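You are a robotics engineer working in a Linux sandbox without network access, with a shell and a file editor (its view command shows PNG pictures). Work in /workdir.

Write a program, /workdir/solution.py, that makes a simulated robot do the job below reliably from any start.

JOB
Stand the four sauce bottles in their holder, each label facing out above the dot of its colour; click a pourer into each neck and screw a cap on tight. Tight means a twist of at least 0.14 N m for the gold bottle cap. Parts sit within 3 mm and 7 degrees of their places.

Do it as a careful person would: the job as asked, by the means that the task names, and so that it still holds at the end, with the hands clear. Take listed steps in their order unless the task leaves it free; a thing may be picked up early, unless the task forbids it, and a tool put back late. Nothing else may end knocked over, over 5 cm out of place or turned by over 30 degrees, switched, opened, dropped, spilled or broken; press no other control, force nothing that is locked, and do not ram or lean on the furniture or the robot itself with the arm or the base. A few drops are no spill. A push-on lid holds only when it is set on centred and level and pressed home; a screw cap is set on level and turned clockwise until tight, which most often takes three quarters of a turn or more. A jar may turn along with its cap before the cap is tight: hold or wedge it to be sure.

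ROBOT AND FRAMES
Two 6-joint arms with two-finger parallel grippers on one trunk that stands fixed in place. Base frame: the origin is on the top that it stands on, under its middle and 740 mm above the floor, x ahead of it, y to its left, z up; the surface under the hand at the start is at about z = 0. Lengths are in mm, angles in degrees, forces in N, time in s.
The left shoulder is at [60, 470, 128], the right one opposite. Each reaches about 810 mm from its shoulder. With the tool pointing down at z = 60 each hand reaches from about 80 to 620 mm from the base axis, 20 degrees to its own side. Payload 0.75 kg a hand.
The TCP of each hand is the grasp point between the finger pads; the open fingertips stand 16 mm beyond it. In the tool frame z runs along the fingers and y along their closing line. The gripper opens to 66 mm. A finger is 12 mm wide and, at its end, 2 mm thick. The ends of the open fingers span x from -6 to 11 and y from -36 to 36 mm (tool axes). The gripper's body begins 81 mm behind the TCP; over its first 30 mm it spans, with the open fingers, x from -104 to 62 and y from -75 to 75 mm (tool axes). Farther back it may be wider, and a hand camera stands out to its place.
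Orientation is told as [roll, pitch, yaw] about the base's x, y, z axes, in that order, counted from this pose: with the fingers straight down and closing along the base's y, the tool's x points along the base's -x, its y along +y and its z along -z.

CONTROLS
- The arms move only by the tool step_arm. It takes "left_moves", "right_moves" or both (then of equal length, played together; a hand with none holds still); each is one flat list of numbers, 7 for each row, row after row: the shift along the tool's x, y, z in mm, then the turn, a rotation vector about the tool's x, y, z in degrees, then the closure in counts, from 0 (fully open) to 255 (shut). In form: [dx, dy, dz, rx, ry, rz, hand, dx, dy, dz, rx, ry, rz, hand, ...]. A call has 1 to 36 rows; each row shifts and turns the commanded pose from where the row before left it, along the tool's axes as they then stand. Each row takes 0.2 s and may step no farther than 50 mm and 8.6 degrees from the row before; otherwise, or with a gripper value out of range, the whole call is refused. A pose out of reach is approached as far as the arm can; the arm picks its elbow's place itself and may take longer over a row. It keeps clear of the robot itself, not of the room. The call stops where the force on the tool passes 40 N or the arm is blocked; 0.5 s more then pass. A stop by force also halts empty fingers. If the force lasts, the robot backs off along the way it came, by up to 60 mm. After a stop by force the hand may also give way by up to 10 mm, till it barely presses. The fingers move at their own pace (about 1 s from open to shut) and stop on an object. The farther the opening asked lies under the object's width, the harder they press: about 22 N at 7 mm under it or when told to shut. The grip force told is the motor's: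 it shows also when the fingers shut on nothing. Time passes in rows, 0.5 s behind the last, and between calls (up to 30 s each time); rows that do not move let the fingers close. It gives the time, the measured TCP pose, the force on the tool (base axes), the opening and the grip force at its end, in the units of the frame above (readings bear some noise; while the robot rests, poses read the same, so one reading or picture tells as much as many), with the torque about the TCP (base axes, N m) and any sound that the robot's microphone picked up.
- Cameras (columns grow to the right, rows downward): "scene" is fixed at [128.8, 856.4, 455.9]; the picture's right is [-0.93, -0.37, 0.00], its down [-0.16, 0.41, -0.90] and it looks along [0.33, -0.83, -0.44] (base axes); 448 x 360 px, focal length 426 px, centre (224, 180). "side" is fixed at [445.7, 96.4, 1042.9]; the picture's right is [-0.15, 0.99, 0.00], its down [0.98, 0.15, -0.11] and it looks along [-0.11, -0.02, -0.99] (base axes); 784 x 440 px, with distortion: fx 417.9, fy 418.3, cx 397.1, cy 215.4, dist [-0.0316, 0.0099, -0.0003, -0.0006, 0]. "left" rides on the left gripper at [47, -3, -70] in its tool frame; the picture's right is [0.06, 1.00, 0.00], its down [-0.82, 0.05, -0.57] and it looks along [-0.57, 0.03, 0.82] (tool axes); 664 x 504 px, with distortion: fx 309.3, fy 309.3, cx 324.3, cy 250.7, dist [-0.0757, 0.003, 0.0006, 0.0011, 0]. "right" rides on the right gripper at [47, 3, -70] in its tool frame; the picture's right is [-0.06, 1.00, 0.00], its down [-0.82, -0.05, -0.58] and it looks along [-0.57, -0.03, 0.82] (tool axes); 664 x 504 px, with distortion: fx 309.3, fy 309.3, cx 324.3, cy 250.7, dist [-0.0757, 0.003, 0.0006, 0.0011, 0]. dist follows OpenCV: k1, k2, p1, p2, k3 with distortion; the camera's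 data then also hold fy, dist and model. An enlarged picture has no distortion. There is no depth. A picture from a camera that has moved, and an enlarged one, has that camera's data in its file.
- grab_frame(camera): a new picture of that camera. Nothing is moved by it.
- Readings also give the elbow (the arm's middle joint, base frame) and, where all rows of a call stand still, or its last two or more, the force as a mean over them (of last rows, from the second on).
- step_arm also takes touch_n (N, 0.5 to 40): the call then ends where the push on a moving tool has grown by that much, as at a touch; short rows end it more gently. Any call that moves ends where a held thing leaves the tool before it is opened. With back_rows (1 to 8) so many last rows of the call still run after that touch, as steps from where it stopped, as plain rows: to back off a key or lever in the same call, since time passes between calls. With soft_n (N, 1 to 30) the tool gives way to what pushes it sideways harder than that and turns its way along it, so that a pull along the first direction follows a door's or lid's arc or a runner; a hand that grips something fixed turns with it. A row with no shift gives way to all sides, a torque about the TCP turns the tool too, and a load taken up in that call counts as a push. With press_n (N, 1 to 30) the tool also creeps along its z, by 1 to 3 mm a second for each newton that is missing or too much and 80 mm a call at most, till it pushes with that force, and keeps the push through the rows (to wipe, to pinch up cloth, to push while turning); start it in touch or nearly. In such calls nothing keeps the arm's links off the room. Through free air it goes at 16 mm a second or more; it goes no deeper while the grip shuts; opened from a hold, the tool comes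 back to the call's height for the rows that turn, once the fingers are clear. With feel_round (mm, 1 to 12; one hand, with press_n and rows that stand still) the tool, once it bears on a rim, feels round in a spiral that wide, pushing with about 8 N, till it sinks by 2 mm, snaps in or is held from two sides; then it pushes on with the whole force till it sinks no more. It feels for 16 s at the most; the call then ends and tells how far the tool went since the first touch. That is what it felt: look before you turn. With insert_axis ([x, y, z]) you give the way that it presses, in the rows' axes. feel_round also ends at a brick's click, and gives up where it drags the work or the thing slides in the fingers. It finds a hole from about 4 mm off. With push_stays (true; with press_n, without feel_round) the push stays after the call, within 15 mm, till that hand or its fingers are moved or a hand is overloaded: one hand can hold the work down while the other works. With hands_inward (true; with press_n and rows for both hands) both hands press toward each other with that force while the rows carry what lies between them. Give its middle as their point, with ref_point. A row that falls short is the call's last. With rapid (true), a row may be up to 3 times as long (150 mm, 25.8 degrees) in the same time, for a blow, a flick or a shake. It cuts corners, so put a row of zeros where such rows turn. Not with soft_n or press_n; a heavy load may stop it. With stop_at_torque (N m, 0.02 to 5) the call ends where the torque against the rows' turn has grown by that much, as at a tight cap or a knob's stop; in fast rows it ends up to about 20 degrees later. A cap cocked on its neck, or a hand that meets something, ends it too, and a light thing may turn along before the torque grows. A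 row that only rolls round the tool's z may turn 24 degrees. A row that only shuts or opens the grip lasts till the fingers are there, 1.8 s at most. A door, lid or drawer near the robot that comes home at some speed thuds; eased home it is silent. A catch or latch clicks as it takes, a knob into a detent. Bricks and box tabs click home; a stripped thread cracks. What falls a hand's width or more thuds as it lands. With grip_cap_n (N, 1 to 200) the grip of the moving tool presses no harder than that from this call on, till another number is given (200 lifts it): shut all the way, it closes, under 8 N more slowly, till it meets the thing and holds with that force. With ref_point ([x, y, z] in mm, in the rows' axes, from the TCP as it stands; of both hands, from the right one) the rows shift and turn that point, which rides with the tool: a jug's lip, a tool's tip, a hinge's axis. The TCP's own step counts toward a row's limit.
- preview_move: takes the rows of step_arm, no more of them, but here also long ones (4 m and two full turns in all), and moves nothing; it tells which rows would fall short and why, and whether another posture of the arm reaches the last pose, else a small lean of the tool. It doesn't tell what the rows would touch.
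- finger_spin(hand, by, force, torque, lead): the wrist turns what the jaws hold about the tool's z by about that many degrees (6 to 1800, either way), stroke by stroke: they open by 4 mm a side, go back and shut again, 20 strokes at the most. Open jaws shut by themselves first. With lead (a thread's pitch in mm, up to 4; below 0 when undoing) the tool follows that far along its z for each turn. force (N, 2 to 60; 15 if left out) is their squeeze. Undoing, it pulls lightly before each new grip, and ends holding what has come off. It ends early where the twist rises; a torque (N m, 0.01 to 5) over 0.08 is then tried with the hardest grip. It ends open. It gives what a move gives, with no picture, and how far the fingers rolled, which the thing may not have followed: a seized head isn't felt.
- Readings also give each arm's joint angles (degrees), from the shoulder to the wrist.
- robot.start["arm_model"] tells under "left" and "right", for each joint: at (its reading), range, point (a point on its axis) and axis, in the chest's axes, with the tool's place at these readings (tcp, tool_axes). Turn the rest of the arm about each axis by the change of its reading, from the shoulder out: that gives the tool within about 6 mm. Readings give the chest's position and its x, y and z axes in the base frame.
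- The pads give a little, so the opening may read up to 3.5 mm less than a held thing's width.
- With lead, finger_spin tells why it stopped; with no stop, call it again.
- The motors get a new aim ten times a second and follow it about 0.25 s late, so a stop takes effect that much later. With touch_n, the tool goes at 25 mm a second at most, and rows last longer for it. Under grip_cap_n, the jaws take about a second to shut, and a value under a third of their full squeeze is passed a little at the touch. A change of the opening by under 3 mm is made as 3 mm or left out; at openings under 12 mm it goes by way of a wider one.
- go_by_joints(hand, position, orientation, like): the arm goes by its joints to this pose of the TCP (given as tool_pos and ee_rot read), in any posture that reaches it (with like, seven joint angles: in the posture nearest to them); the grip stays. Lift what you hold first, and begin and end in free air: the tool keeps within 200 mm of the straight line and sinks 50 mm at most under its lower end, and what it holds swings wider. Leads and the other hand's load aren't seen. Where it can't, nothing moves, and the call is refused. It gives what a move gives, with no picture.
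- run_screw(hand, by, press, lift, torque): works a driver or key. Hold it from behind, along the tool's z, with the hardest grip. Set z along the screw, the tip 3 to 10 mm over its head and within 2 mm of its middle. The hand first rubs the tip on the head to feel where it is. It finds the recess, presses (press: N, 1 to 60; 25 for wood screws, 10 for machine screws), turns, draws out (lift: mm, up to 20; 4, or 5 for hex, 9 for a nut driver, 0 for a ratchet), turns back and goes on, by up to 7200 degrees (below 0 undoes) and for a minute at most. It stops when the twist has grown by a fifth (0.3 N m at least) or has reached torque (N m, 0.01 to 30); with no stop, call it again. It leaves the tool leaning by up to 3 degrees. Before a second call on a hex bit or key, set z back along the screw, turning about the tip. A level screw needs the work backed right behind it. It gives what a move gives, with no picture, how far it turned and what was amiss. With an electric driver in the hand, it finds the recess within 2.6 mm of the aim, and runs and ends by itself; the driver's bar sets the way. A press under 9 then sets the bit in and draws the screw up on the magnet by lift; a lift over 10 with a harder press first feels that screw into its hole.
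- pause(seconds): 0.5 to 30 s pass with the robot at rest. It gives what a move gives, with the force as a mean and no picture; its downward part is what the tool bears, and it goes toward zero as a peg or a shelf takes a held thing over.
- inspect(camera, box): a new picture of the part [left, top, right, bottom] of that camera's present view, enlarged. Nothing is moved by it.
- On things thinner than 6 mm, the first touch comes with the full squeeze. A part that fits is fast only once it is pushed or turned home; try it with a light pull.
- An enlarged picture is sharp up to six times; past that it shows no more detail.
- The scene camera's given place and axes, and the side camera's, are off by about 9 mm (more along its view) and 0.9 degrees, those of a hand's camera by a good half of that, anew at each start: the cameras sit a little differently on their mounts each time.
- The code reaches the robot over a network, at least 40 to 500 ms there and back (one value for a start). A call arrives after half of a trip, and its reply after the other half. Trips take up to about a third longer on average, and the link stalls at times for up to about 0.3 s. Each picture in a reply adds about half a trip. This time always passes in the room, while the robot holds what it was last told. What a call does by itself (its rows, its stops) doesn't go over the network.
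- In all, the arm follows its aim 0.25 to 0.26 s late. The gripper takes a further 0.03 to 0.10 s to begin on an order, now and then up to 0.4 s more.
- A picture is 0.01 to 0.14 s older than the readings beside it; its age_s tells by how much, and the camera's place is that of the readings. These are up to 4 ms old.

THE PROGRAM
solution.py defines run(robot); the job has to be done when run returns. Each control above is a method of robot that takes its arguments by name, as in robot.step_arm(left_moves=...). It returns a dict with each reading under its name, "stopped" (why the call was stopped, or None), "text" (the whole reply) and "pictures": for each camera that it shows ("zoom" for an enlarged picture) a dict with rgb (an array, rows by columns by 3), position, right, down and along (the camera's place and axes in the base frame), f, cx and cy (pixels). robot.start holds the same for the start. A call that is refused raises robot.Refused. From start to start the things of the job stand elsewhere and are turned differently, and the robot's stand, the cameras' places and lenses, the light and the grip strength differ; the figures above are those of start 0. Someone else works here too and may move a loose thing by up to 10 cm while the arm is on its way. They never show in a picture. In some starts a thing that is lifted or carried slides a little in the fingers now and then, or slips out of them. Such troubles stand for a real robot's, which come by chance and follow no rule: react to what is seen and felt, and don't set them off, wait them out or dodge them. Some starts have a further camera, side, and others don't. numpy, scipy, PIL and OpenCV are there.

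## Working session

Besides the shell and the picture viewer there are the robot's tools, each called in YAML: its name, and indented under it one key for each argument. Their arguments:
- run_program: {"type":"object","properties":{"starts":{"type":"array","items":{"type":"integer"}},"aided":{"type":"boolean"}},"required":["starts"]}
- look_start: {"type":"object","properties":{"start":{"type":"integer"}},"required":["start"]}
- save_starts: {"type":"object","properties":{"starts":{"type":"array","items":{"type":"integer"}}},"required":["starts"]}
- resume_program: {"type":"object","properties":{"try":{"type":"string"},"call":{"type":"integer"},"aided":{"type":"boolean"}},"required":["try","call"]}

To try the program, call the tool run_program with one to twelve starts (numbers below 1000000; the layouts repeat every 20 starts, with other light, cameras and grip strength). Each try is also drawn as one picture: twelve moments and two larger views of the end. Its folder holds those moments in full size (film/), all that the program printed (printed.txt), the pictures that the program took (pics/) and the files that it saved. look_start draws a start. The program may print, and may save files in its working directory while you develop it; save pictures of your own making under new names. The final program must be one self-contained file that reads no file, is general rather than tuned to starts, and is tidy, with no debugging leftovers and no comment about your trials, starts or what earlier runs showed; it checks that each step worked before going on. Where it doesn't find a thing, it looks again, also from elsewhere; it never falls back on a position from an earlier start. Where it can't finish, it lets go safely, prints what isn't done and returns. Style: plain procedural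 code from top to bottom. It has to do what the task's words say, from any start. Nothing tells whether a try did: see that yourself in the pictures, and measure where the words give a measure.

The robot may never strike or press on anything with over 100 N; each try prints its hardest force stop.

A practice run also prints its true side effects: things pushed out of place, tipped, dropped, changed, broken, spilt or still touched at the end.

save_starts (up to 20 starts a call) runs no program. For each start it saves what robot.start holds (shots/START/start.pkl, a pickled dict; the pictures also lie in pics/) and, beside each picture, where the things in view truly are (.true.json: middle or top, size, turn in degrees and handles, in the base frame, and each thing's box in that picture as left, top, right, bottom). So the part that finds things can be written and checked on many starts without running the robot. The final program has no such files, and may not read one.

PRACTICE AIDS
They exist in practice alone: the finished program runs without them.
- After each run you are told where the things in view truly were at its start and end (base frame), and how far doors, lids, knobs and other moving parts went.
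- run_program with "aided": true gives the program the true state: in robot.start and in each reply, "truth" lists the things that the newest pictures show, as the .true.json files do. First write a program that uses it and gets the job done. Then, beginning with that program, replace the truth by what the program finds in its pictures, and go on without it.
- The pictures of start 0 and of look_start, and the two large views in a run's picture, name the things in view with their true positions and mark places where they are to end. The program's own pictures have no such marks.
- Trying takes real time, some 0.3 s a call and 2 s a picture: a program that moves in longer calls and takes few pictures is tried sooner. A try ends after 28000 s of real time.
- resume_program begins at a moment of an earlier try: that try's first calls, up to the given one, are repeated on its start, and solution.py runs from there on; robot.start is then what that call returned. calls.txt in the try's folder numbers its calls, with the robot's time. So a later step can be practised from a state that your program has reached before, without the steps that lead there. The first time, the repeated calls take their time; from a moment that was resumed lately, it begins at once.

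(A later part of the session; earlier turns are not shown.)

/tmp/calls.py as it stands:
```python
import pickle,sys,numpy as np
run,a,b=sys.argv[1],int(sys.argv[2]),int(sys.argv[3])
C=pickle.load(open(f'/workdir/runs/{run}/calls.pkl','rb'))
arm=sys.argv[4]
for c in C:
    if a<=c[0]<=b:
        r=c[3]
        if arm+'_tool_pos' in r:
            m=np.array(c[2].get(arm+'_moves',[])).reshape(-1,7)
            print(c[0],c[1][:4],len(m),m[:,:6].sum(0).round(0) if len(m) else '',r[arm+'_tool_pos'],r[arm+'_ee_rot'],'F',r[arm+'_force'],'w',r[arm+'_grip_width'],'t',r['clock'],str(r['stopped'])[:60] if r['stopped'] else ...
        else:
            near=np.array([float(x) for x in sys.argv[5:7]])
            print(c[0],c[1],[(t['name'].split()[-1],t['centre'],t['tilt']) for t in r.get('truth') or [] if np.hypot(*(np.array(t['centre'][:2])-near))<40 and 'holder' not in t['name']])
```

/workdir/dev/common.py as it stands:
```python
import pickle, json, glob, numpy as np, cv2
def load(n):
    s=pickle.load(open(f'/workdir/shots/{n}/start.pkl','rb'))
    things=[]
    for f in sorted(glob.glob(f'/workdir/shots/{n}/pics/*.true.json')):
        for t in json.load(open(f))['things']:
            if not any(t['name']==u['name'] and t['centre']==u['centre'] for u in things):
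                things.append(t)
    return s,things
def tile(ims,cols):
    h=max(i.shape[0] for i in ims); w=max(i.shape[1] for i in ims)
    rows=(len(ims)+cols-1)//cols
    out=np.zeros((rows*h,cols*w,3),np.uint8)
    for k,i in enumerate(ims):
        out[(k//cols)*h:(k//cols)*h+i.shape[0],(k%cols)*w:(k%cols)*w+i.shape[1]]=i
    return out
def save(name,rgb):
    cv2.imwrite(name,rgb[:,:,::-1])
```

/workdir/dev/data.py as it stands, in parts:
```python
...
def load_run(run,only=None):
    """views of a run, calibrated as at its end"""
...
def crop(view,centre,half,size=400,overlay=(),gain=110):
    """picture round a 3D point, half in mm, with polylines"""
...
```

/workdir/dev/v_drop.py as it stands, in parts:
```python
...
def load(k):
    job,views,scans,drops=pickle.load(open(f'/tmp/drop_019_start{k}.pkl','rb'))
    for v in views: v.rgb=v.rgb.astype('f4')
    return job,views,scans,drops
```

```bash
cd /workdir && python3 /tmp/calls.py 025_start135 626 642 left 367 28; cat > /tmp/c157.py <<'EOF'
exec(open('/workdir/dev/data.py').read())
ims=[]
for run,ns,p in (('025_start157',[494,497,505],[320,21,115]),('025_start135',[623,631,641],[371,29,115])):
    job,views=load_run(run,only=ns)
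    for v in views: ims.append(crop(v,np.array(p,float),70,420))
save('/workdir/view/a.png',tile(ims,3))
EOF
python3 /tmp/c157.py
```

```text
626 step 35 [  0.   0.   3.   0.   0. 312.] [365.7, 30.4, 137.1] [0.9, -0.2, 154.4] F [-11.2, 12.9, -10.0] w 30.8 t 1309.7   []
627 step 1 [ 0.  0.  0.  0.  0. -3.] [366.1, 30.2, 136.7] [0.9, -0.1, 155.9] F [10.9, -17.6, 1.7] w 30.8 t 1310.5   []
628 step 7 [  0.   0. -38.   0.   0.   0.] [367.0, 32.9, 185.7] [1.5, 1.0, 156.2] F [-9.6, 11.9, -7.3] w 47.9 t 1312.5   []
629 step 14 [   0.    0.    0.    0.    0. -309.] [367.0, 33.0, 191.3] [0.0, 2.1, 104.7] F [-1.3, 2.5, 0.9] w 47.9 t 1316.0   []
630 go_b 0  [367.2, 33.0, 192.5] [0.0, 2.2, 104.7] F [-1.9, 2.2, -2.8] w 47.9 t 1316.9   []
631 grab_frame [('bottle', [367.0, 27.0, 62.0], 0), ('pourer', [367.0, 27.0, 117.0], 0), ('cap', [367.0, 27.0, 116.0], 0)]
632 step 14 [  0.   0.   0.   0.   0. 309.] [367.8, 33.2, 193.4] [1.7, 1.5, 156.2] F [8.9, -12.8, 6.5] w 47.9 t 1320.5   []
633 go_b 0  [367.9, 33.2, 196.5] [1.8, 1.8, 156.0] F [-9.0, 12.3, -8.0] w 47.9 t 1321.4   []
634 step 10 [-1.  4. 47.  1. -1. -0.] [368.3, 29.1, 138.2] [0.5, -0.1, 156.0] F [13.8, -19.1, 4.8] w 47.9 t 1324.0   []
635 step 4 [-1.  1. -0. -0. -0.  0.] [366.4, 28.0, 138.6] [0.5, -0.1, 156.0] F [5.5, -6.4, -2.2] w 47.9 t 1325.4   []
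636 step 2 [0. 0. 0. 0. 0. 0.] [366.0, 28.1, 138.5] [0.6, -0.1, 156.4] F [14.3, -19.2, 3.8] w 31.2 t 1326.8   []
637 step 26 [   0.    0.   -3.    0.    0. -308.] [365.8, 29.9, 142.4] [0.7, 0.3, 104.2] F [-6.5, 10.3, -9.1] w 30.8 t 1332.6   []
638 step 7 [  0.   0. -38.   0.   0.   0.] [363.7, 29.6, 196.7] [0.2, 2.4, 104.5] F [-12.8, 17.6, -8.2] w 47.9 t 1334.6   []
639 step 1 [ 0.  0.  0.  0.  0. -0.] [363.7, 29.8, 197.7] [0.2, 2.4, 104.5] F [-13.5, 18.1, -10.0] w 47.9 t 1335.5   []
640 go_b 0  [363.8, 29.8, 198.4] [0.1, 2.4, 104.5] F [-5.2, 7.7, -5.9] w 47.9 t 1336.3   []
641 grab_frame []
642 step 16 [ -92.  292. -106.  -10.    5.  106.] [152.4, 336.2, 321.6] [-0.5, 11.4, -1.3] F [4.9, -5.6, 7.5] w 65.7 t 1340.5   []
```

View /workdir/view/a.png

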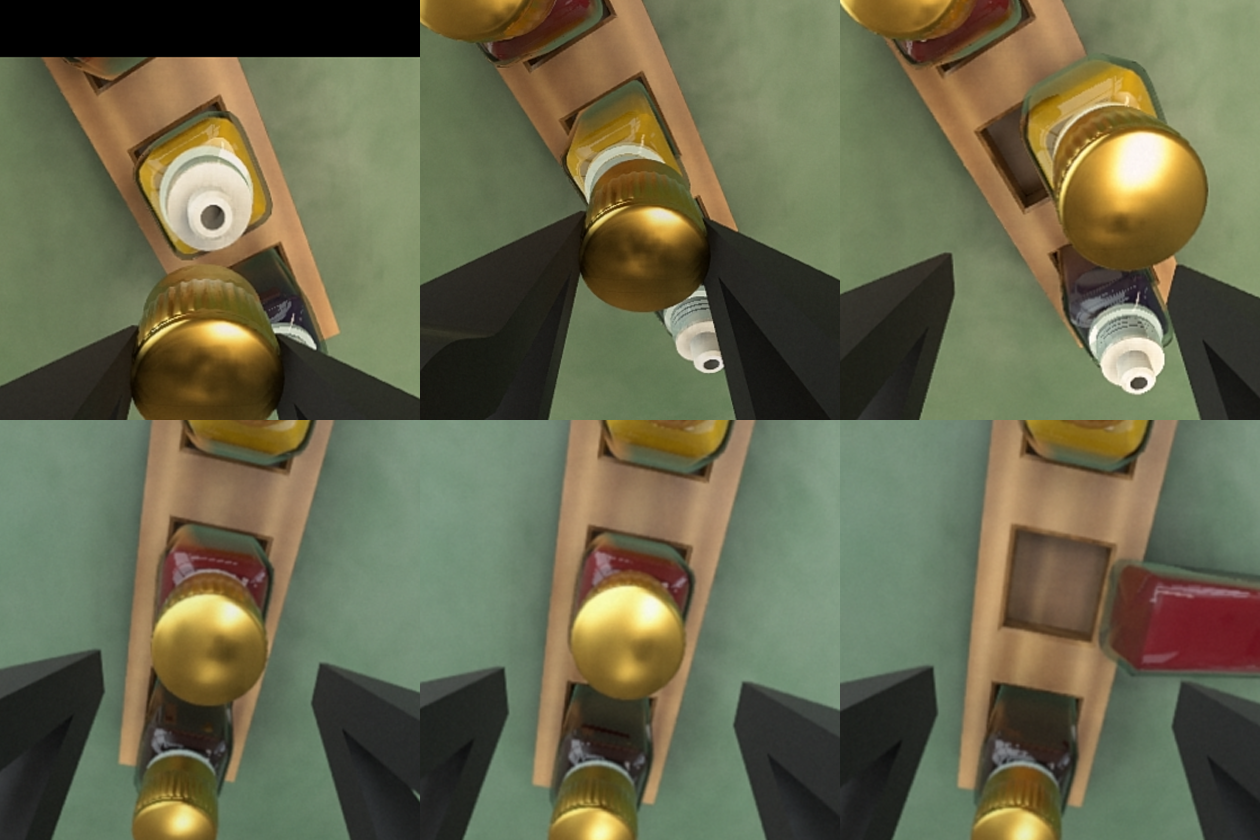

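```bash
cd /workdir && cp solution.py /tmp/sol_dev.py && cat > solution.py <<'EOF'
import numpy as np
def run(robot):
    def show(tag, r=None):
        g = robot.grab_frame(camera='left')
        if r: print(tag, r['left_tool_pos'], r['left_force'], r['left_grip_width'], r['stopped'], r.get('heard'))
        print('   ', [(t['name'].split()[-1], t['centre'], t['tilt'], t['yaw']) for t in g['truth'] if np.hypot(t['centre'][0]-318, t['centre'][1]-23) < 50])
    show('begin', robot.start)
    c = 255 * (1 - 48 / 66)
    r = robot.step_arm(left_moves=[0,0,-4,0,0,0,c] + [0,0,0,0,0,0,c]*4); show('opened', r)
    r = robot.step_arm(left_moves=[0,0,-16,0,0,0,c] *2); show('up', r)
EOF
grep -n -E "^ *(500|501|502|503) " runs/025_start157/calls.txt | cut -c1-150
```

```text
500:500 1075.9 s step_arm
501:501 1083.6 s step_arm
502:502 1085.7 s step_arm
503:503 1089.2 s step_arm
```

resume_program:
  try: "025_start157"
  call: 501
  aided: true

```text
start 157: the program ran to its end; ended at 1087 s after 5 calls; force stops 0; side effects: none; picture: runs/026_start157/film.png
truly, at the start (base frame, mm): oak bottle holder middle [389.0, 32.0, 16.0], turned 146.0 degrees; chocolate sauce bottle middle [576.0, -173.0, 52.0], turned -112.0 degrees; raspberry sauce bottle middle [438.0, 367.0, 52.0], turned -59.0 degrees; lemon sauce bottle middle [384.0, -149.0, 52.0], turned -20.0 degrees; blueberry sauce bottle middle [524.0, 421.0, 52.0], turned 109.0 degrees; white pourer middle [212.0, 368.0, 12.0], turned -2.0 degrees; white pourer middle [249.0, 187.0, 12.0], turned 69.0 degrees; white pourer middle [437.0, 188.0, 12.0], turned 11.0 degrees; white pourer middle [266.0, 314.0, 12.0], turned -148.0 degrees; gold bottle cap middle [481.0, -132.0, 16.0], turned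 -155.0 degrees; gold bottle cap middle [523.0, -263.0, 16.0], turned -70.0 degrees; gold bottle cap middle [469.0, -206.0, 16.0], turned -98.0 degrees; gold bottle cap middle [161.0, -70.0, 16.0], turned -161.0 degrees; bottling leaflet middle [658.0, 118.0, 133.0], turned -91.0 degrees
truly, at the end (base frame, mm): oak bottle holder middle [345.0, -3.0, 16.0], turned 134.0 degrees; chocolate sauce bottle middle [421.0, -83.0, 62.0], turned 132.0 degrees; raspberry sauce bottle middle [370.0, -30.0, 62.0], turned 132.0 degrees; lemon sauce bottle middle [352.0, 71.0, 48.0], turned 144.0 degrees; blueberry sauce bottle middle [269.0, 77.0, 62.0], turned 134.0 degrees; white pourer middle [379.0, 118.0, 19.0], turned 143.0 degrees; white pourer middle [421.0, -83.0, 117.0], turned -16.0 degrees; white pourer middle [370.0, -30.0, 117.0], turned -74.0 degrees; white pourer middle [269.0, 77.0, 117.0], turned 11.0 degrees; gold bottle cap middle [481.0, -132.0, 16.0], turned -155.0 degrees; gold bottle cap middle [370.0, -30.0, 116.0], turned 112.0 degrees; gold bottle cap middle [421.0, -83.0, 116.0], turned 63.0 degrees; gold bottle cap middle [379.0, 118.0, 21.0], turned -98.0 degrees; bottling leaflet middle [658.0, 118.0, 133.0], turned -91.0 degrees
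begin [322.1, 29.6, 139.7] [-2.4, 5.2, -6.0] 31.0 None None
    [('holder', [345.0, -3.0, 16.0], 0, 134.0), ('bottle', [319.0, 24.0, 63.0], 1, 132.0), ('pourer', [320.0, 24.0, 119.0], 1, 135.0), ('cap', [320.0, 24.0, 123.0], 1, 17.0)]
opened [320.0, 30.0, 140.2] [-0.9, 3.6, -6.1] 47.8 None None
    [('holder', [345.0, -3.0, 16.0], 0, 134.0), ('bottle', [317.0, 22.0, 64.0], 3, 134.0), ('pourer', [314.0, 19.0, 120.0], 3, 137.0), ('cap', [314.0, 19.0, 124.0], 3, 19.0)]
up [318.9, 30.3, 171.3] [-5.8, 9.5, -7.4] 48.1 None None
    [('holder', [345.0, -3.0, 16.0], 0, 134.0), ('bottle', [321.0, 40.0, 73.0], 41, 136.0)]
```

```bash
cd /workdir && n=$(grep -n "TROUBLE a pourer is not" runs/025_start157/say.txt | head -1 | cut -d: -f1); sed -n "$((n-3)),$((n+2))p" runs/025_start157/say.txt | cut -c1-200; grep -n "press_n" runs/025_start157/say.txt | cut -c1-210; grep -n "locate pourer \[3[12]" runs/025_start157/say.txt | cut -c1-150; cat > solution.py <<'EOF'
import numpy as np
def run(robot):
    def show(tag, r=None):
        g = robot.grab_frame(camera='left')
        if r: print(tag, r['left_tool_pos'], r['left_force'], r['left_grip_width'], r['stopped'], r.get('heard'))
        print('   ', [(t['name'].split()[-1], t['centre'], t['tilt'], t['yaw']) for t in g['truth'] if np.hypot(t['centre'][0]-318, t['centre'][1]-23) < 45 and 'holder' not in t['name']])
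    for k in range(4): show('held')
    c = 255 * (1 - 48 / 66)
    r = robot.step_arm(left_moves=[0,0,0,0,0,0,c]*4); show('opened', r)
    for k in range(8): show('open')
EOF
```

```text
223 == done [1 1 1 1] clock 454.20
223 PICK pourer left [219.2  366.58  -0.  ] lean 0 cost 2
225   locate pourer [218.86 366.5    0.  ] 1.00 err [3.7 1.6 0. ] tilt 0
227 TROUBLE a pourer is not where it was None None
227 == done [1 1 1 1] clock 464.00
260 EXAMINE pourer [291. 431.   0.] -> [pourer [291.53 430.49  -0.  ] 0 yaw 0] 0.91 err [ 3.4  0.6 -0. ] tilt 0
96:215   step {'press_n': 12, 'feel_round': 4} roll 101 foot [374.1  -31.1   10.78] tq 0.00 w 42.60 the right tool went since the first touch: [-0.3, -1.3, -18.0] | stopped in row 10 (right hand): it sank and b
117:281   step {'press_n': 20, 'feel_round': 3} roll -161 foot [327.52  14.81 108.25] tq 0.00 w 11.90 the left tool went since the first touch: [2.4, -2.1, -4.9]
118:282   step {'press_n': 28, 'feel_round': 3} roll -160 foot [326.04  14.18 103.1 ] tq -0.01 w 11.90 the left tool went since the first touch: [-1.2, -0.1, -4.9] | stopped in row 10 (left hand): it sank and b
132:302   step {'press_n': 20, 'feel_round': 3} roll -160 foot [271.7   73.91 104.86] tq 0.00 w 12.20 the left tool went since the first touch: [0.0, 0.4, -1.0] | heard: snap | stopped in row 10 (left hand): it
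154:339   step {'press_n': 20, 'feel_round': 3} roll -160 foot [428.41 -81.8  102.41] tq -0.04 w 12.20 the right tool went since the first touch: [3.1, 2.3, -1.1] | heard: snap | stopped in row 10 (right hand):
176:373   step {'press_n': 20, 'feel_round': 3} roll -160 foot [379.91 -26.39 104.14] tq -0.01 w 12.20 the right tool went since the first touch: [3.9, 4.2, -2.0] | heard: snap | stopped in row 10 (right hand):
121:286   locate pourer [320.81  19.87 107.15] 0.95 err [-1.3 -0.   1.2] tilt 0
253:494   locate pourer [320.4   20.42 105.2 ] 0.97 err [-0.7  0.5 -0.8] tilt 0
```

resume_program:
  try: "025_start157"
  call: 501
  aided: true

```text
start 157: the program ran to its end; ended at 1089 s after 14 calls; force stops 0; side effects: none; picture: runs/027_start157/film.png
truly, at the start (base frame, mm): oak bottle holder middle [389.0, 32.0, 16.0], turned 146.0 degrees; chocolate sauce bottle middle [576.0, -173.0, 52.0], turned -112.0 degrees; raspberry sauce bottle middle [438.0, 367.0, 52.0], turned -59.0 degrees; lemon sauce bottle middle [384.0, -149.0, 52.0], turned -20.0 degrees; blueberry sauce bottle middle [524.0, 421.0, 52.0], turned 109.0 degrees; white pourer middle [212.0, 368.0, 12.0], turned -2.0 degrees; white pourer middle [249.0, 187.0, 12.0], turned 69.0 degrees; white pourer middle [437.0, 188.0, 12.0], turned 11.0 degrees; white pourer middle [266.0, 314.0, 12.0], turned -148.0 degrees; gold bottle cap middle [481.0, -132.0, 16.0], turned -155.0 degrees; gold bottle cap middle [523.0, -263.0, 16.0], turned -70.0 degrees; gold bottle cap middle [469.0, -206.0, 16.0], turned -98.0 degrees; gold bottle cap middle [161.0, -70.0, 16.0], turned -161.0 degrees; bottling leaflet middle [658.0, 118.0, 133.0], turned -91.0 degrees
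truly, at the end (base frame, mm): oak bottle holder middle [345.0, -3.0, 16.0], turned 134.0 degrees; chocolate sauce bottle middle [421.0, -83.0, 62.0], turned 132.0 degrees; raspberry sauce bottle middle [370.0, -30.0, 62.0], turned 132.0 degrees; lemon sauce bottle middle [319.0, 23.0, 62.0], turned 134.0 degrees; blueberry sauce bottle middle [269.0, 77.0, 62.0], turned 134.0 degrees; white pourer middle [269.0, 77.0, 117.0], turned 11.0 degrees; gold bottle cap middle [481.0, -132.0, 16.0], turned -155.0 degrees; gold bottle cap middle [370.0, -30.0, 116.0], turned 112.0 degrees; gold bottle cap middle [421.0, -83.0, 116.0], turned 63.0 degrees; gold bottle cap middle [319.0, 23.0, 122.0], turned 19.0 degrees; bottling leaflet middle [658.0, 118.0, 133.0], turned -91.0 degrees
    [('bottle', [319.0, 24.0, 63.0], 1, 132.0), ('cap', [320.0, 24.0, 123.0], 1, 17.0)]
    [('bottle', [319.0, 24.0, 63.0], 1, 132.0), ('cap', [320.0, 24.0, 123.0], 1, 17.0)]
    [('bottle', [319.0, 24.0, 63.0], 1, 132.0), ('cap', [320.0, 24.0, 123.0], 1, 17.0)]
    [('bottle', [319.0, 24.0, 63.0], 1, 132.0), ('cap', [320.0, 24.0, 123.0], 1, 17.0)]
opened [322.0, 29.6, 139.5] [3.3, -6.4, 1.8] 47.8 None None
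    [('bottle', [318.0, 22.0, 62.0], 1, 134.0), ('cap', [317.0, 21.0, 123.0], 1, 19.0)]
    [('bottle', [319.0, 23.0, 62.0], 0, 134.0), ('cap', [319.0, 23.0, 122.0], 0, 19.0)]
    [('bottle', [319.0, 23.0, 62.0], 0, 134.0), ('cap', [319.0, 23.0, 122.0], 0, 19.0)]
    [('bottle', [319.0, 23.0, 62.0], 0, 134.0), ('cap', [319.0, 23.0, 122.0], 0, 19.0)]
    [('bottle', [319.0, 23.0, 62.0], 0, 134.0), ('cap', [319.0, 23.0, 122.0], 0, 19.0)]
    [('bottle', [319.0, 23.0, 62.0], 0, 134.0), ('cap', [319.0, 23.0, 122.0], 0, 19.0)]
    [('bottle', [319.0, 23.0, 62.0], 0, 134.0), ('cap', [319.0, 23.0, 122.0], 0, 19.0)]
    [('bottle', [319.0, 23.0, 62.0], 0, 134.0), ('cap', [319.0, 23.0, 122.0], 0, 19.0)]
    [('bottle', [319.0, 23.0, 62.0], 0, 134.0), ('cap', [319.0, 23.0, 122.0], 0, 19.0)]
```

```bash
cd /workdir && cat > solution.py <<'EOF'
import numpy as np
def run(robot):
    def show(tag, r=None):
        g = robot.grab_frame(camera='left')
        if r: print(tag, r['left_tool_pos'], r['left_force'], r['left_grip_width'], r['stopped'], r.get('heard'))
        print('   ', [(t['name'].split()[-1], t['centre'], t['tilt'], t['yaw']) for t in g['truth'] if np.hypot(t['centre'][0]-318, t['centre'][1]-23) < 45 and t['name'][-3:] in ('tle', 'cap')])
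    show('held')
    c = 255 * (1 - 48 / 66)
    r = robot.step_arm(left_moves=[0,0,-4,0,0,0,c] + [0,0,0,0,0,0,c]*4); show('opened', r)
    for k in range(5): show('open')
    for k in range(7):
        r = robot.step_arm(left_moves=[0,0,-5,0,0,0,c]); show('up', r)
EOF
```

```text
(no output)
```

resume_program:
  try: "025_start157"
  call: 501
  aided: true

```text
start 157: the program ran to its end; ended at 1096 s after 22 calls; force stops 0; side effects: none; picture: runs/028_start157/film.png
truly, at the start (base frame, mm): oak bottle holder middle [389.0, 32.0, 16.0], turned 146.0 degrees; chocolate sauce bottle middle [576.0, -173.0, 52.0], turned -112.0 degrees; raspberry sauce bottle middle [438.0, 367.0, 52.0], turned -59.0 degrees; lemon sauce bottle middle [384.0, -149.0, 52.0], turned -20.0 degrees; blueberry sauce bottle middle [524.0, 421.0, 52.0], turned 109.0 degrees; white pourer middle [212.0, 368.0, 12.0], turned -2.0 degrees; white pourer middle [249.0, 187.0, 12.0], turned 69.0 degrees; white pourer middle [437.0, 188.0, 12.0], turned 11.0 degrees; white pourer middle [266.0, 314.0, 12.0], turned -148.0 degrees; gold bottle cap middle [481.0, -132.0, 16.0], turned -155.0 degrees; gold bottle cap middle [523.0, -263.0, 16.0], turned -70.0 degrees; gold bottle cap middle [469.0, -206.0, 16.0], turned -98.0 degrees; gold bottle cap middle [161.0, -70.0, 16.0], turned -161.0 degrees; bottling leaflet middle [658.0, 118.0, 133.0], turned -91.0 degrees
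truly, at the end (base frame, mm): oak bottle holder middle [345.0, -3.0, 16.0], turned 134.0 degrees; chocolate sauce bottle middle [421.0, -83.0, 62.0], turned 132.0 degrees; raspberry sauce bottle middle [370.0, -30.0, 62.0], turned 132.0 degrees; lemon sauce bottle middle [371.0, 82.0, 40.0], turned 153.0 degrees; blueberry sauce bottle middle [269.0, 77.0, 62.0], turned 134.0 degrees; white pourer middle [395.0, 135.0, 19.0], turned 149.0 degrees; white pourer middle [269.0, 77.0, 117.0], turned 11.0 degrees; gold bottle cap middle [481.0, -132.0, 16.0], turned -155.0 degrees; gold bottle cap middle [370.0, -30.0, 116.0], turned 112.0 degrees; gold bottle cap middle [421.0, -83.0, 116.0], turned 63.0 degrees; gold bottle cap middle [395.0, 134.0, 20.0], turned -69.0 degrees; bottling leaflet middle [658.0, 118.0, 133.0], turned -91.0 degrees
    [('bottle', [319.0, 24.0, 63.0], 1, 132.0), ('cap', [320.0, 24.0, 123.0], 1, 17.0)]
opened [320.0, 30.0, 140.2] [-0.9, 3.6, -6.1] 47.8 None None
    [('bottle', [317.0, 22.0, 64.0], 3, 134.0), ('cap', [314.0, 19.0, 124.0], 3, 19.0)]
    [('bottle', [317.0, 22.0, 64.0], 3, 134.0), ('cap', [314.0, 19.0, 124.0], 3, 19.0)]
    [('bottle', [317.0, 21.0, 64.0], 3, 134.0), ('cap', [314.0, 19.0, 124.0], 3, 19.0)]
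    [('bottle', [317.0, 21.0, 64.0], 3, 134.0), ('cap', [314.0, 19.0, 125.0], 3, 19.0)]
    [('bottle', [317.0, 21.0, 64.0], 3, 134.0), ('cap', [314.0, 19.0, 125.0], 3, 19.0)]
    [('bottle', [317.0, 21.0, 64.0], 3, 134.0), ('cap', [314.0, 19.0, 125.0], 3, 19.0)]
up [319.4, 30.8, 143.2] [-6.7, 11.6, -9.6] 47.8 None None
    [('bottle', [317.0, 21.0, 67.0], 3, 134.0), ('cap', [314.0, 20.0, 127.0], 3, 19.0)]
up [319.5, 30.9, 148.7] [-6.4, 11.7, -9.5] 47.8 None None
    [('bottle', [317.0, 21.0, 73.0], 3, 134.0), ('cap', [314.0, 20.0, 133.0], 3, 19.0)]
up [319.6, 30.2, 155.0] [-8.1, 13.3, -9.6] 47.8 None None
    [('bottle', [317.0, 21.0, 79.0], 3, 134.0), ('cap', [314.0, 19.0, 139.0], 3, 19.0)]
up [319.6, 30.5, 159.9] [-7.1, 12.4, -10.3] 47.8 None None
    [('bottle', [316.0, 19.0, 84.0], 2, 132.0), ('cap', [314.0, 19.0, 144.0], 2, 17.0)]
up [319.4, 29.5, 168.1] [-7.4, 10.7, -7.0] 48.1 None None
    [('bottle', [314.0, 19.0, 83.0], 12, 131.0), ('cap', [318.0, 31.0, 143.0], 12, 14.0)]
up [319.8, 29.3, 175.4] [-7.6, 13.3, -8.3] 48.1 None None
    []
up [319.5, 29.4, 182.1] [-9.7, 15.1, -8.4] 48.1 None None
    []
```

```bash
cd /workdir && cat > /tmp/st1.py <<'EOF'
import glob,re,pickle,numpy as np
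from collections import Counter
np.set_printoptions(precision=1,suppress=True,linewidth=200)
cnt=Counter(); H=[]
for d in sorted(glob.glob('/workdir/runs/0[12]*_start*/')):
    run=d.split('/')[3]
    if run[:3] not in('018','021','022','024','025'): continue
    L=open(d+'say.txt').read().split('\n')
    for i,l in enumerate(L):
        if 'let go' in l and any("'feel_round': 3" in x for x in L[i-2:i]):
            snap=any('heard: snap' in x for x in L[i-2:i]); cnt[snap]+=1
            m=re.search(r'locate pourer \[(.*?)\] (\S+) err \[(.*?)\] tilt (\d+)',L[i+1])
            if m:
                p,e=np.array(m[1].split(),float),np.array(m[3].split(),float); H.append((snap,p[2],p[2]-e[2],e[2]))
                if not snap or abs(p[2]-e[2]-105)>.6: print(run,l.split()[0],'snap',snap,'seen z %.1f true %.1f tilt %s'%(p[2],p[2]-e[2],m[4]))
            else: print(run,l.split()[0],'snap',snap,L[i+1][:70], l[:60])
print(cnt); H=np.array(H); print('seen z',np.percentile(H[H[:,0]==1,1],[0,1,5,50,95,99,100]))
EOF
python3 /tmp/st1.py
```

```text
018_start11 323 snap False 326 TROUBLE a pourer is not where it was 0.39 [24 0.43] 323   let go at [185.12 -49.49 103.63] [1.30 10.80 19.90]
025_start155 235 snap True 238 TROUBLE a pourer is not where it was 0.26 [11 0.20] 235   let go at [377.15  14.44 112.82] [3.10 -4.90 3.90]
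025_start157 283 snap False seen z 107.2 true 106.0 tilt 0
Counter({True: 229, False: 2})
seen z [103.3 103.5 104.2 105.4 106.4 106.8 106.9]
```

```bash
cd /workdir && cat > /tmp/st2.py <<'EOF'
import glob,re,pickle,numpy as np
from collections import Counter
np.set_printoptions(precision=1,suppress=True,linewidth=200)
rows=[]; seqs=Counter()
for d in sorted(glob.glob('/workdir/runs/0[12]*_start*/')):
    run=d.split('/')[3]
    if run[:3] not in('018','021','022','024','025'): continue
    L=open(d+'say.txt').read().split('\n'); home=None; seq=[]
    for i,l in enumerate(L):
        m=re.search(r'locate pourer \[(.*?)\]',l)
        if m: home=float(m[1].split()[2])-5
        if '== done' in l:
            if seq:
                seqs[' '.join('%s%.0f'%('T' if s[0]>.21 else 'l',s[3]) for s in seq)]+=1
                if any(s[0]>.21 and s[2]>s[1]+3 for s in seq): print(run,l.split()[0],[tuple(np.round(s,1).tolist()) for s in seq])
            seq=[]
        if 'stop_at_torque' in l:
            tq=[float(re.search(r'tq (\S+)',l)[1])]; j=i+1
            while ' step ' in L[j]: tq.append(float(re.search(r'tq (\S+)',L[j])[1])); j+=1
            foot=float(re.search(r'foot \[(.*?)\]',l)[1].split()[2])
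            m=re.search(r'locate cap \[(.*?)\] (\S+) err \[(.*?)\] tilt (\d+)',L[j+1])
            if m:
                p,e=np.array(m[1].split(),float),np.array(m[3].split(),float)
                seq.append((max(tq),home,p[2],p[2]-e[2],foot,int(m[4]))); rows.append(seq[-1])
for k,v in seqs.most_common(): print(v,k)
R=np.array(rows); T=R[R[:,0]>.21]
print('tight: seen-home',np.percentile(T[:,2]-T[:,1],[0,1,5,50,95,99,100]),'seen',np.percentile(T[:,2],[0,1,5,50,95,99,100]),'true',np.percentile(T[:,3],[0,50,99,100]),'tilt',T[:,5].max())
print('loose tq',np.percentile(R[R[:,0]<=.21,0]*100,[50,95,99,100]),'tight tq',np.percentile(T[:,0]*100,[0,1,5,50,100]))
EOF
python3 /tmp/st2.py
```

```text
018_start18 402 [(0.0, 99.9, 109.2, 106.0, 105.6, 0.0), (0.0, 99.9, 106.4, 104.0, 107.1, 0.0), (0.1, 99.9, 104.0, 101.0, 103.4, 0.0), (0.5, 99.9, 103.0, 100.0, 101.8, 0.0)]
018_start26 457 [(0.1, 100.3, 109.9, 106.0, 107.7, 0.0), (0.1, 100.3, 107.6, 104.0, 106.7, 0.0), (-0.0, 100.3, 104.7, 101.0, 104.3, 0.0), (0.3, 100.3, 103.6, 100.0, 101.5, 0.0)]
018_start26 587 [(0.1, 100.4, 107.7, 106.0, 108.0, 0.0), (0.0, 100.4, 107.7, 104.0, 103.1, 0.0), (-0.0, 100.4, 105.2, 101.0, 103.9, 0.0), (0.3, 100.4, 105.9, 100.0, 103.4, 0.0), (0.5, 100.4, 106.5, 100.0, 98.5, 0.0), (0.3, 100.4, 103.2, 100.0, 100.6, 0.0)]
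021_start15 417 [(0.0, 98.9, 104.1, 106.0, 106.3, 0.0), (0.1, 98.9, 101.8, 104.0, 101.7, 0.0), (0.1, 98.9, 103.4, 101.0, 98.8, 0.0), (0.3, 98.9, 102.0, 100.0, 102.1, 0.0)]
021_start52 482 [(0.0, 99.8, 109.3, 106.0, 108.1, 0.0), (0.1, 99.8, 106.6, 104.0, 106.6, 0.0), (0.1, 99.8, 104.2, 101.0, 104.7, 0.0), (0.5, 99.8, 103.2, 100.0, 104.2, 0.0)]
022_start46 561 [(0.0, 99.5, 106.0, 106.0, 106.0, 0.0), (0.0, 99.5, 103.4, 104.0, 103.9, 0.0), (0.0, 99.5, 100.8, 101.0, 101.1, 0.0), (0.4, 99.5, 103.7, 100.0, 99.8, 0.0), (0.5, 99.5, 99.6, 100.0, 100.2, 0.0)]
022_start54 375 [(0.1, 99.6, 106.1, 106.0, 105.7, 0.0), (0.0, 99.6, 106.1, 104.0, 103.3, 0.0), (0.0, 99.6, 103.9, 101.0, 103.4, 0.0), (0.5, 99.6, 103.0, 100.0, 102.6, 0.0)]
022_start54 503 [(0.0, 100.0, 109.3, 106.0, 106.7, 0.0), (0.0, 100.0, 107.0, 104.0, 105.9, 0.0), (0.1, 100.0, 104.4, 101.0, 104.1, 0.0), (0.3, 100.0, 103.1, 100.0, 103.4, 0.0)]
022_start56 374 [(0.1, 99.1, 104.8, 106.0, 105.2, 0.0), (0.0, 99.1, 102.1, 104.0, 104.5, 0.0), (0.0, 99.1, 103.0, 101.0, 99.4, 0.0), (0.4, 99.1, 102.4, 100.0, 102.8, 0.0)]
022_start56 465 [(0.1, 99.4, 108.7, 106.0, 105.6, 0.0), (0.0, 99.4, 102.5, 104.0, 105.8, 0.0), (0.0, 99.4, 100.2, 101.0, 101.8, 0.0), (0.4, 99.4, 102.6, 100.0, 99.1, 0.0)]
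022_start61 456 [(0.0, 99.1, 107.2, 106.0, 104.8, 0.0), (0.1, 99.1, 104.2, 104.0, 103.7, 0.0), (0.0, 99.1, 104.2, 101.0, 101.8, 0.0), (0.3, 99.1, 102.4, 100.0, 103.3, 0.0)]
022_start77 387 [(0.1, 100.1, 106.1, 106.0, 106.2, 0.0), (0.1, 100.1, 107.6, 104.0, 103.6, 0.0), (0.1, 100.1, 101.0, 101.0, 104.8, 0.0), (0.4, 100.1, 103.7, 100.0, 100.5, 0.0)]
022_start77 429 [(0.0, 99.8, 105.8, 106.0, 106.0, 0.0), (0.0, 99.8, 107.5, 104.0, 107.4, 0.0), (0.0, 99.8, 105.5, 101.0, 104.8, 0.0), (0.5, 99.8, 103.6, 100.0, 105.5, 0.0)]
022_start77 490 [(0.1, 98.8, 108.2, 106.0, 104.5, 0.0), (0.0, 98.8, 106.5, 104.0, 106.3, 0.0), (0.0, 98.8, 103.6, 101.0, 105.7, 0.0), (0.6, 98.8, 102.4, 100.0, 102.5, 0.0)]
022_start82 582 [(0.0, 98.9, 108.1, 106.0, 104.9, 0.0), (0.1, 98.9, 101.4, 104.0, 105.5, 0.0), (0.0, 98.9, 103.0, 101.0, 99.2, 0.0), (0.4, 98.9, 102.1, 100.0, 102.1, 0.0)]
024_start44 447 [(0.0, 99.9, 105.6, 106.0, 106.1, 0.0), (0.0, 99.9, 104.0, 104.0, 104.0, 0.0), (0.1, 99.9, 104.2, 101.0, 101.6, 0.0), (0.4, 99.9, 103.4, 99.9, 102.7, 0.0)]
024_start75 397 [(0.1, 99.8, 105.4, 106.0, 106.8, 0.0), (0.1, 99.8, 106.7, 104.0, 104.5, 0.0), (0.1, 99.8, 100.4, 101.0, 103.9, 0.0), (0.5, 99.8, 102.8, 100.0, 100.5, 0.0)]
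024_start81 424 [(0.1, 99.8, 105.9, 106.0, 107.3, 0.0), (0.1, 99.8, 103.3, 104.0, 104.4, 0.0), (0.1, 99.8, 102.7, 101.0, 101.5, 0.0), (0.5, 99.8, 103.0, 100.0, 102.9, 0.0)]
024_start97 425 [(0.0, 99.7, 108.3, 106.0, 105.6, 0.0), (0.0, 99.7, 102.6, 104.0, 105.7, 0.0), (0.0, 99.7, 100.7, 101.0, 101.9, 0.0), (0.5, 99.7, 102.9, 100.0, 101.7, 0.0)]
025_start121 329 [(0.0, 98.2, 108.1, 106.0, 105.4, 0.0), (0.0, 98.2, 105.3, 104.0, 105.2, 0.0), (0.1, 98.2, 101.2, 101.0, 104.9, 0.0), (0.3, 98.2, 101.7, 100.0, 101.7, 0.0)]
025_start121 400 [(0.0, 99.0, 111.3, 109.0, 108.1, 0.0), (0.1, 99.0, 107.0, 106.0, 108.7, 0.0), (0.1, 99.0, 105.1, 103.0, 104.4, 0.0), (0.0, 99.0, 103.8, 101.0, 102.8, 0.0), (0.5, 99.0, 102.8, 100.0, 103.1, 0.0)]
025_start135 641 [(0.0, 100.2, 109.7, 106.0, 105.6, 0.0), (0.0, 100.2, 106.1, 104.0, 108.0, 0.0), (0.1, 100.2, 105.6, 101.0, 105.4, 0.0), (0.4, 100.2, 104.3, 100.0, 105.4, 0.0), (0.4, 100.2, 104.4, 100.0, 103.0, 0.0), (0.3, 100.2, 104.7, 100.0, 103.8, 0.0)]
025_start142 368 [(0.1, 99.8, 105.7, 106.0, 105.5, 0.0), (0.1, 99.8, 103.0, 104.0, 103.7, 0.0), (0.0, 99.8, 103.2, 101.0, 100.2, 0.0), (0.7, 99.8, 103.0, 100.0, 101.7, 0.0)]
204 l106 l104 l101 T100
3 l107 l104 l102 T100
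3 l107 l104 l101 T100
3 l109 l106 l104 l101 T100
3 l107 l105 l102 T100
2 l106 l104 l101 T100 T100 T100
1 l108 l106 l103 l101 T100
1 l106 l104 l101 T100 T100
1 l108 l105 l102 T100
1 l106 l104 l101 l100 T100
1 l108 l106 l103 l100 T100
1 l109 l106 l103 l101 T100
tight: seen-home [-2.4 -2.4 -1.9  0.6  3.4  4.4  6.1] seen [ 96.2  97.2  97.8 100.4 103.2 104.6 106.5] true [ 99.9 100.  100.  100. ] tilt 2.0
loose tq [ 5. 10. 12. 19.] tight tq [22.  27.3 30.  42.  71. ]
```

```bash
cd /workdir && grep -h "stop_at_torque" runs/02[1245]_*/say.txt | sed -E 's/.* w ([0-9.]+).*/\1/' | sort -n | uniq -c | tr '\n' ';' | tr -s ' '; cat > solution.py <<'EOF'
import numpy as np
def run(robot):
    def show(tag, r=None):
        g = robot.grab_frame(camera='left')
        print(tag, *([r['left_tool_pos'], r['left_grip_width'], r['stopped']] if r else []), [(t['centre'], t['tilt']) for t in g['truth'] if np.hypot(t['centre'][0]-318, t['centre'][1]-23) < 45 and t['name'][-3:] in ('tle', 'cap')])
    def go(z, w, n=4, roll=0):
        c = 255 * (1 - w / 66)
        return robot.step_arm(left_moves=[0,0,z,0,0,roll,c] + [0,0,0,0,0,0,c]*n)
    show('opened 48', go(-4, 48))
    for w in (54, 60, 66):
        show('opened %d' % w, go(0, w)); show('')
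    for k in range(3):
        show('up', go(-4, 66, 1))
EOF
```

```text
 41 30.80; 63 30.90; 89 31.00; 44 31.10; 69 31.20; 46 31.30; 19 31.40; 71 31.50; 68 31.60; 78 31.70; 67 31.80; 63 31.90; 26 32.00; 1 32.10;
```

resume_program:
  try: "025_start157"
  call: 501
  aided: true

```text
start 157: the program ran to its end; ended at 1098 s after 17 calls; force stops 0; side effects: none; picture: runs/029_start157/film.png
truly, at the start (base frame, mm): oak bottle holder middle [389.0, 32.0, 16.0], turned 146.0 degrees; chocolate sauce bottle middle [576.0, -173.0, 52.0], turned -112.0 degrees; raspberry sauce bottle middle [438.0, 367.0, 52.0], turned -59.0 degrees; lemon sauce bottle middle [384.0, -149.0, 52.0], turned -20.0 degrees; blueberry sauce bottle middle [524.0, 421.0, 52.0], turned 109.0 degrees; white pourer middle [212.0, 368.0, 12.0], turned -2.0 degrees; white pourer middle [249.0, 187.0, 12.0], turned 69.0 degrees; white pourer middle [437.0, 188.0, 12.0], turned 11.0 degrees; white pourer middle [266.0, 314.0, 12.0], turned -148.0 degrees; gold bottle cap middle [481.0, -132.0, 16.0], turned -155.0 degrees; gold bottle cap middle [523.0, -263.0, 16.0], turned -70.0 degrees; gold bottle cap middle [469.0, -206.0, 16.0], turned -98.0 degrees; gold bottle cap middle [161.0, -70.0, 16.0], turned -161.0 degrees; bottling leaflet middle [658.0, 118.0, 133.0], turned -91.0 degrees
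truly, at the end (base frame, mm): oak bottle holder middle [345.0, -3.0, 16.0], turned 134.0 degrees; chocolate sauce bottle middle [421.0, -83.0, 62.0], turned 132.0 degrees; raspberry sauce bottle middle [370.0, -30.0, 62.0], turned 132.0 degrees; lemon sauce bottle middle [320.0, 23.0, 62.0], turned 134.0 degrees; blueberry sauce bottle middle [269.0, 77.0, 62.0], turned 134.0 degrees; white pourer middle [269.0, 77.0, 117.0], turned 11.0 degrees; gold bottle cap middle [481.0, -132.0, 16.0], turned -155.0 degrees; gold bottle cap middle [370.0, -30.0, 116.0], turned 112.0 degrees; gold bottle cap middle [421.0, -83.0, 116.0], turned 63.0 degrees; gold bottle cap middle [320.0, 23.0, 122.0], turned 19.0 degrees; bottling leaflet middle [658.0, 118.0, 133.0], turned -91.0 degrees
opened 48 [320.0, 30.2, 140.1] 47.8 None [([317.0, 21.0, 64.0], 3), ([314.0, 19.0, 124.0], 3)]
opened 54 [320.0, 30.3, 140.0] 53.9 None [([320.0, 23.0, 62.0], 0), ([320.0, 23.0, 122.0], 0)]
 [([320.0, 23.0, 62.0], 0), ([320.0, 23.0, 122.0], 0)]
opened 60 [319.9, 30.4, 139.8] 60.0 None [([320.0, 23.0, 62.0], 0), ([320.0, 23.0, 122.0], 0)]
 [([320.0, 23.0, 62.0], 0), ([320.0, 23.0, 122.0], 0)]
opened 66 [320.1, 30.3, 139.5] 65.8 None [([320.0, 23.0, 62.0], 0), ([320.0, 23.0, 122.0], 0)]
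 [([320.0, 23.0, 62.0], 0), ([320.0, 23.0, 122.0], 0)]
up [319.6, 30.1, 146.9] 65.8 None [([320.0, 23.0, 62.0], 0), ([320.0, 23.0, 122.0], 0)]
up [319.2, 30.1, 150.4] 65.8 None [([320.0, 23.0, 62.0], 0), ([320.0, 23.0, 122.0], 0)]
up [319.3, 29.2, 156.2] 65.8 None [([320.0, 23.0, 62.0], 0), ([320.0, 23.0, 122.0], 0)]
```

```bash
cd /workdir && grep -E "^2(1[5-9]|2[0-9]|3[0-8]) " runs/025_start155/say.txt | cut -c1-190; cat > /tmp/st3.py <<'EOF'
import glob,re,pickle,numpy as np
np.set_printoptions(precision=1,suppress=True,linewidth=200)
n=0
for d in sorted(glob.glob('/workdir/runs/0[12]*_start*/')):
    run=d.split('/')[3]
    if run[:3] not in('021','022','024','025') or run=='025_start155': continue
    kind=None
    for l in open(d+'say.txt'):
        if ' PICK ' in l: kind=l.split()[2]
        m=re.search(r'in hand \[(.*?)\] lean (\S+) (\S+) w (\S+) at \[(.*?)\] err \[(.*?)\] tilt (\d+)',l)
        if m:
            n+=1; e=np.array(m[6].split(),float)
            if (abs(float(m[2])-int(m[7]))>7 or int(m[7])>8 or np.hypot(*e[:2])>5) and np.linalg.norm(e)<30: print(run,l.split()[0],kind,'lean',m[2],'true',m[7],'score',m[3],'z',m[5].split()[2],e)
print(n)
EOF
python3 /tmp/st3.py
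```

```text
215   in hand [ 3.15 -0.08 28.58] lean 0.1 0.58 w 12.00 at [362.5  103.87 121.53] err [ 0.2 -0.3  2.5] tilt 1
215   trim [-0.03  0.2  -1.72] 0
216   step {'press_n': 20, 'feel_round': 3} roll -160 foot [363.71 100.86 106.16] tq 0.02 w 12.00 the left tool went since the first touch: [0.0, -1.6, -1.7] | heard: snap | stopped in row 1
216   let go at [363.71 100.86 106.16] [-2.90 4.30 -2.70]
219   locate pourer [362.82 103.92 106.42] 0.81 err [ 0.5 -0.2  1.4] tilt 0
219 == done [2 1 1 1] clock 419.50
219 PICK pourer left [590.87 402.8   -0.  ] lean 0 cost 2
222   locate pourer [591.73 402.03  -0.  ] 1.00 err [-2.6  0.9 -0. ] tilt 0
224   locate pourer [592.46 402.32  -2.58] 1.00 err [-1.9  1.1 -2.6] tilt 0
227   trim [ 0.12 -0.87  0.12] 2
228   closed 12.00 27.80
231   in hand [ 2.73 -0.09 28.28] lean 0.1 0.90 w 12.00 at [366.17  53.54 155.27] err [ 0.8 -0.6  2.3] tilt 1
231   locate bottle [372.51  31.79  10.47] 0.84 err [ 0.2 -0.4  0.5] tilt 0 dyaw 1
234   in hand [16.93  0.02 23.22] lean 32.1 0.73 w 12.00 at [376.79  18.53 123.89] err [  4.5 -13.6   6.9] tilt 1
234   trim [-4.27 13.25 -4.42] 0
235   step {'press_n': 20, 'feel_round': 3} roll -160 foot [377.15  14.44 112.82] tq -0.01 w 12.00 the left tool went since the first touch: [0.0, -2.2, -1.3] | heard: snap | stopped in row 
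235   let go at [377.15  14.44 112.82] [3.10 -4.90 3.90]
238 TROUBLE a pourer is not where it was 0.26 [11 0.20]
238 == done [2 1 1 1] clock 455.20
021_start15 508 cap lean 13.7 true 1 score 0.76 z 155.98 [-0.2  3.7  3. ]
021_start15 511 cap lean 0.0 true 12 score 0.77 z 121.58 [0.8 0.2 5.6]
021_start36 124 bottle lean 2.7 true 0 score 0.79 z 10.12 [ 3.5 -3.7  0.1]
021_start42 290 pourer lean 0.0 true 1 score 0.79 z 32.46 [ 0.7  5.  -1.5]
021_start50 328 cap lean 1.0 true 1 score 0.73 z 42.01 [2.6 4.6 1. ]
021_start50 389 cap lean 0.3 true 0 score 0.85 z 36.94 [1.  5.7 0.9]
022_start45 459 cap lean 17.5 true 1 score 0.76 z 155.37 [-1.9  4.7  2.4]
022_start45 462 cap lean 0.1 true 17 score 0.61 z 121.5 [-0.1  1.6  6.5]
022_start61 231 pourer lean 2.6 true 20 score 0.67 z 112.06 [-0.4  0.9  5.1]
022_start61 235 pourer lean 1.3 true 16 score 0.80 z 149.5 [ 0.4 -1.7  9.5]
022_start61 238 pourer lean 0.0 true 18 score 0.72 z 111.72 [-0.3  2.   4.7]
022_start77 500 cap lean 18.5 true 0 score 0.81 z 39.84 [ 1.4 -7.6  3.8]
022_start82 551 cap lean 0.3 true 1 score 0.73 z 113.52 [ 2.1  4.6 -0.5]
025_start122 143 bottle lean 0.7 true 1 score 0.93 z 144.19 [-1.8  5.9 -0.8]
025_start122 147 bottle lean 0.4 true 1 score 1.00 z 42.6 [-1.   5.2 -1.4]
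025_start122 287 pourer lean 0.5 true 0 score 0.79 z 36.72 [-0.7  5.4 -2.3]
025_start122 340 pourer lean 0.1 true 0 score 0.71 z 114.76 [ 0.2  5.6 -2.2]
025_start122 542 cap lean 0.4 true 0 score 0.84 z 143.51 [ 0.3  5.7 -1.5]
025_start122 545 cap lean 0.1 true 1 score 0.84 z 115.13 [-0.1  5.3 -1.9]
1600
```

```bash
cd /workdir && cat > /tmp/st3.py <<'EOF'
import glob,re,pickle,numpy as np
np.set_printoptions(precision=1,suppress=True,linewidth=200)
n=0
for d in sorted(glob.glob('/workdir/runs/0[012]*_start*/')):
    run=d.split('/')[3]
    if run=='025_start155' or not glob.glob(d+'say.txt'): continue
    kind=None; prev=''; k=0
    for l in open(d+'say.txt'):
        if ' PICK ' in l: kind=l.split()[2]; k=0; pressed=False
        if 'press_n' in l: pressed=True
        m=re.search(r'in hand \[(.*?)\] lean (\S+) (\S+) w (\S+) at \[(.*?)\] err \[(.*?)\] tilt (\d+)',l)
        if m:
            n+=1; k+=1; e=np.array(m[6].split(),float)
            if (float(m[2])>7 or int(m[7])>7) and np.linalg.norm(e)<30 and kind!='fallen': print(run[:3],run[9:],l.split()[0],kind,k,'P' if pressed else '-','lean',m[2],'true',m[7],'sc',m[3],'z %.0f'%float(m[5].split()[2]),e)
print(n)
EOF
python3 /tmp/st3.py | tail -60
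```

```text
018 15 118 bottle 3 - lean 2.4 true 14 sc 0.37 z 25 [-0.9 10.9  3. ]
018 15 120 bottle 4 P lean 3.4 true 37 sc 0.13 z 10 [-0.3 10.4 -0.1]
021 15 508 cap 1 - lean 13.7 true 1 sc 0.76 z 156 [-0.2  3.7  3. ]
021 15 511 cap 2 - lean 0.0 true 12 sc 0.77 z 122 [0.8 0.2 5.6]
022 45 459 cap 1 - lean 17.5 true 1 sc 0.76 z 155 [-1.9  4.7  2.4]
022 45 462 cap 2 - lean 0.1 true 17 sc 0.61 z 122 [-0.1  1.6  6.5]
022 61 231 pourer 3 P lean 2.6 true 20 sc 0.67 z 112 [-0.4  0.9  5.1]
022 61 235 pourer 4 P lean 1.3 true 16 sc 0.80 z 150 [ 0.4 -1.7  9.5]
022 61 238 pourer 5 P lean 0.0 true 18 sc 0.72 z 112 [-0.3  2.   4.7]
022 77 500 cap 1 - lean 18.5 true 0 sc 0.81 z 40 [ 1.4 -7.6  3.8]
2489
```

```bash
cd /workdir && python3 /tmp/calls.py 018_start11 316 326 right 185 -49 | cut -c1-250; grep -E "^3(1[5-9]|2[0-6]) " runs/018_start11/say.txt | cut -c1-230; python3 - <<'EOF'
import glob,pickle
from collections import Counter
c=Counter()
for f in glob.glob('/workdir/runs/02[1245]_*/calls.pkl'):
    for x in pickle.load(open(f,'rb')):
        if x[3].get('heard'): c[(str(x[3]['heard'])[:50],x[1],tuple(k for k in x[2] if 'moves' not in k))]+=1
print(c)
EOF
```

```text
316 step 23 [  -9.  113.   28.   -6.   -1. -158.] [163.6, -72.4, 182.0] [-5.2, -2.8, -128.3] F [3.0, 8.5, 5.3] w 12.1 t 674.0   []
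317 grab_frame [('bottle', [184.0, -51.0, 62.0], 0), ('pourer', [171.0, -69.0, 159.0], 2)]
318 step 6 [25.  2.  3. -0.  1.  0.] [176.6, -55.0, 179.7] [-5.2, -1.8, -128.7] F [-5.0, -14.4, -5.0] w 12.1 t 676.1   []
319 step 7 [-2.  1. 32.  0. -0.  1.] [175.5, -53.6, 152.9] [-5.5, -1.8, -129.1] F [0.9, 1.8, 6.6] w 12.1 t 678.1   []
320 grab_frame [('bottle', [184.0, -51.0, 62.0], 0), ('pourer', [182.0, -50.0, 130.0], 1)]
321 step 5 [ -5.  -2. -14.   0.  -2.  -0.] [170.9, -59.5, 161.2] [-5.2, -4.2, -129.0] F [-3.8, -13.0, -4.7] w 12.1 t 680.0   []
322 step 10 [0. 0. 0. 0. 0. 0.] [169.2, -56.9, 145.8] [-5.6, -2.5, -128.7] F [3.6, 3.7, 22.0] w 12.0 t 698.2   []
323 step 10 [0. 0. 0. 0. 0. 0.] [169.6, -56.4, 145.4] [-6.5, -2.0, -128.3] F [1.3, 10.8, 19.9] w 12.0 t 715.0   []
324 step 7 [  0.   0. -38.   0.   0.   0.] [173.1, -63.0, 162.3] [-5.4, -4.9, -129.3] F [-3.2, -9.4, -6.7] w 40.0 t 717.0   []
325 go_b 0  [173.1, -62.9, 163.6] [-5.4, -4.8, -129.3] F [0.4, 2.0, 0.2] w 40.0 t 717.8   []
326 grab_frame [('bottle', [184.0, -50.0, 62.0], 0), ('pourer', [185.0, -50.0, 122.0], 55)]
317   in hand [ 2.96  0.09 28.7 ] lean 0.9 0.43 w 12.10 at [175.03 -72.08 149.25] err [1.1 1.4 2.2] tilt 2
317   locate bottle [187.04 -54.18  10.95] 0.96 err [0.1 1.3 0.9] tilt 0 dyaw -0
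320   in hand [10.62  1.39 37.33] lean 0.2 0.52 w 12.10 at [191.87 -47.01 111.56] err [ 7.   7.4 -6.4] tilt 1
321   trim [0.21 0.35 0.67] 1
322   step {'press_n': 20, 'feel_round': 3} roll -160 foot [185.23 -50.49 104.2 ] tq 0.07 w 12.00 the right tool went since the first touch: [-1.0, 0.0, -3.3]
323   step {'press_n': 28, 'feel_round': 3} roll -161 foot [185.12 -49.49 103.63] tq -0.08 w 12.00 the right tool went since the first touch: [0.3, 0.3, -0.5]
323   let go at [185.12 -49.49 103.63] [1.30 10.80 19.90]
326 TROUBLE a pourer is not where it was 0.39 [24 0.43]
326 == done [2 2 2 1] clock 717.80
Counter({('snap', 'step_arm', ('press_n', 'feel_round')): 188})
```

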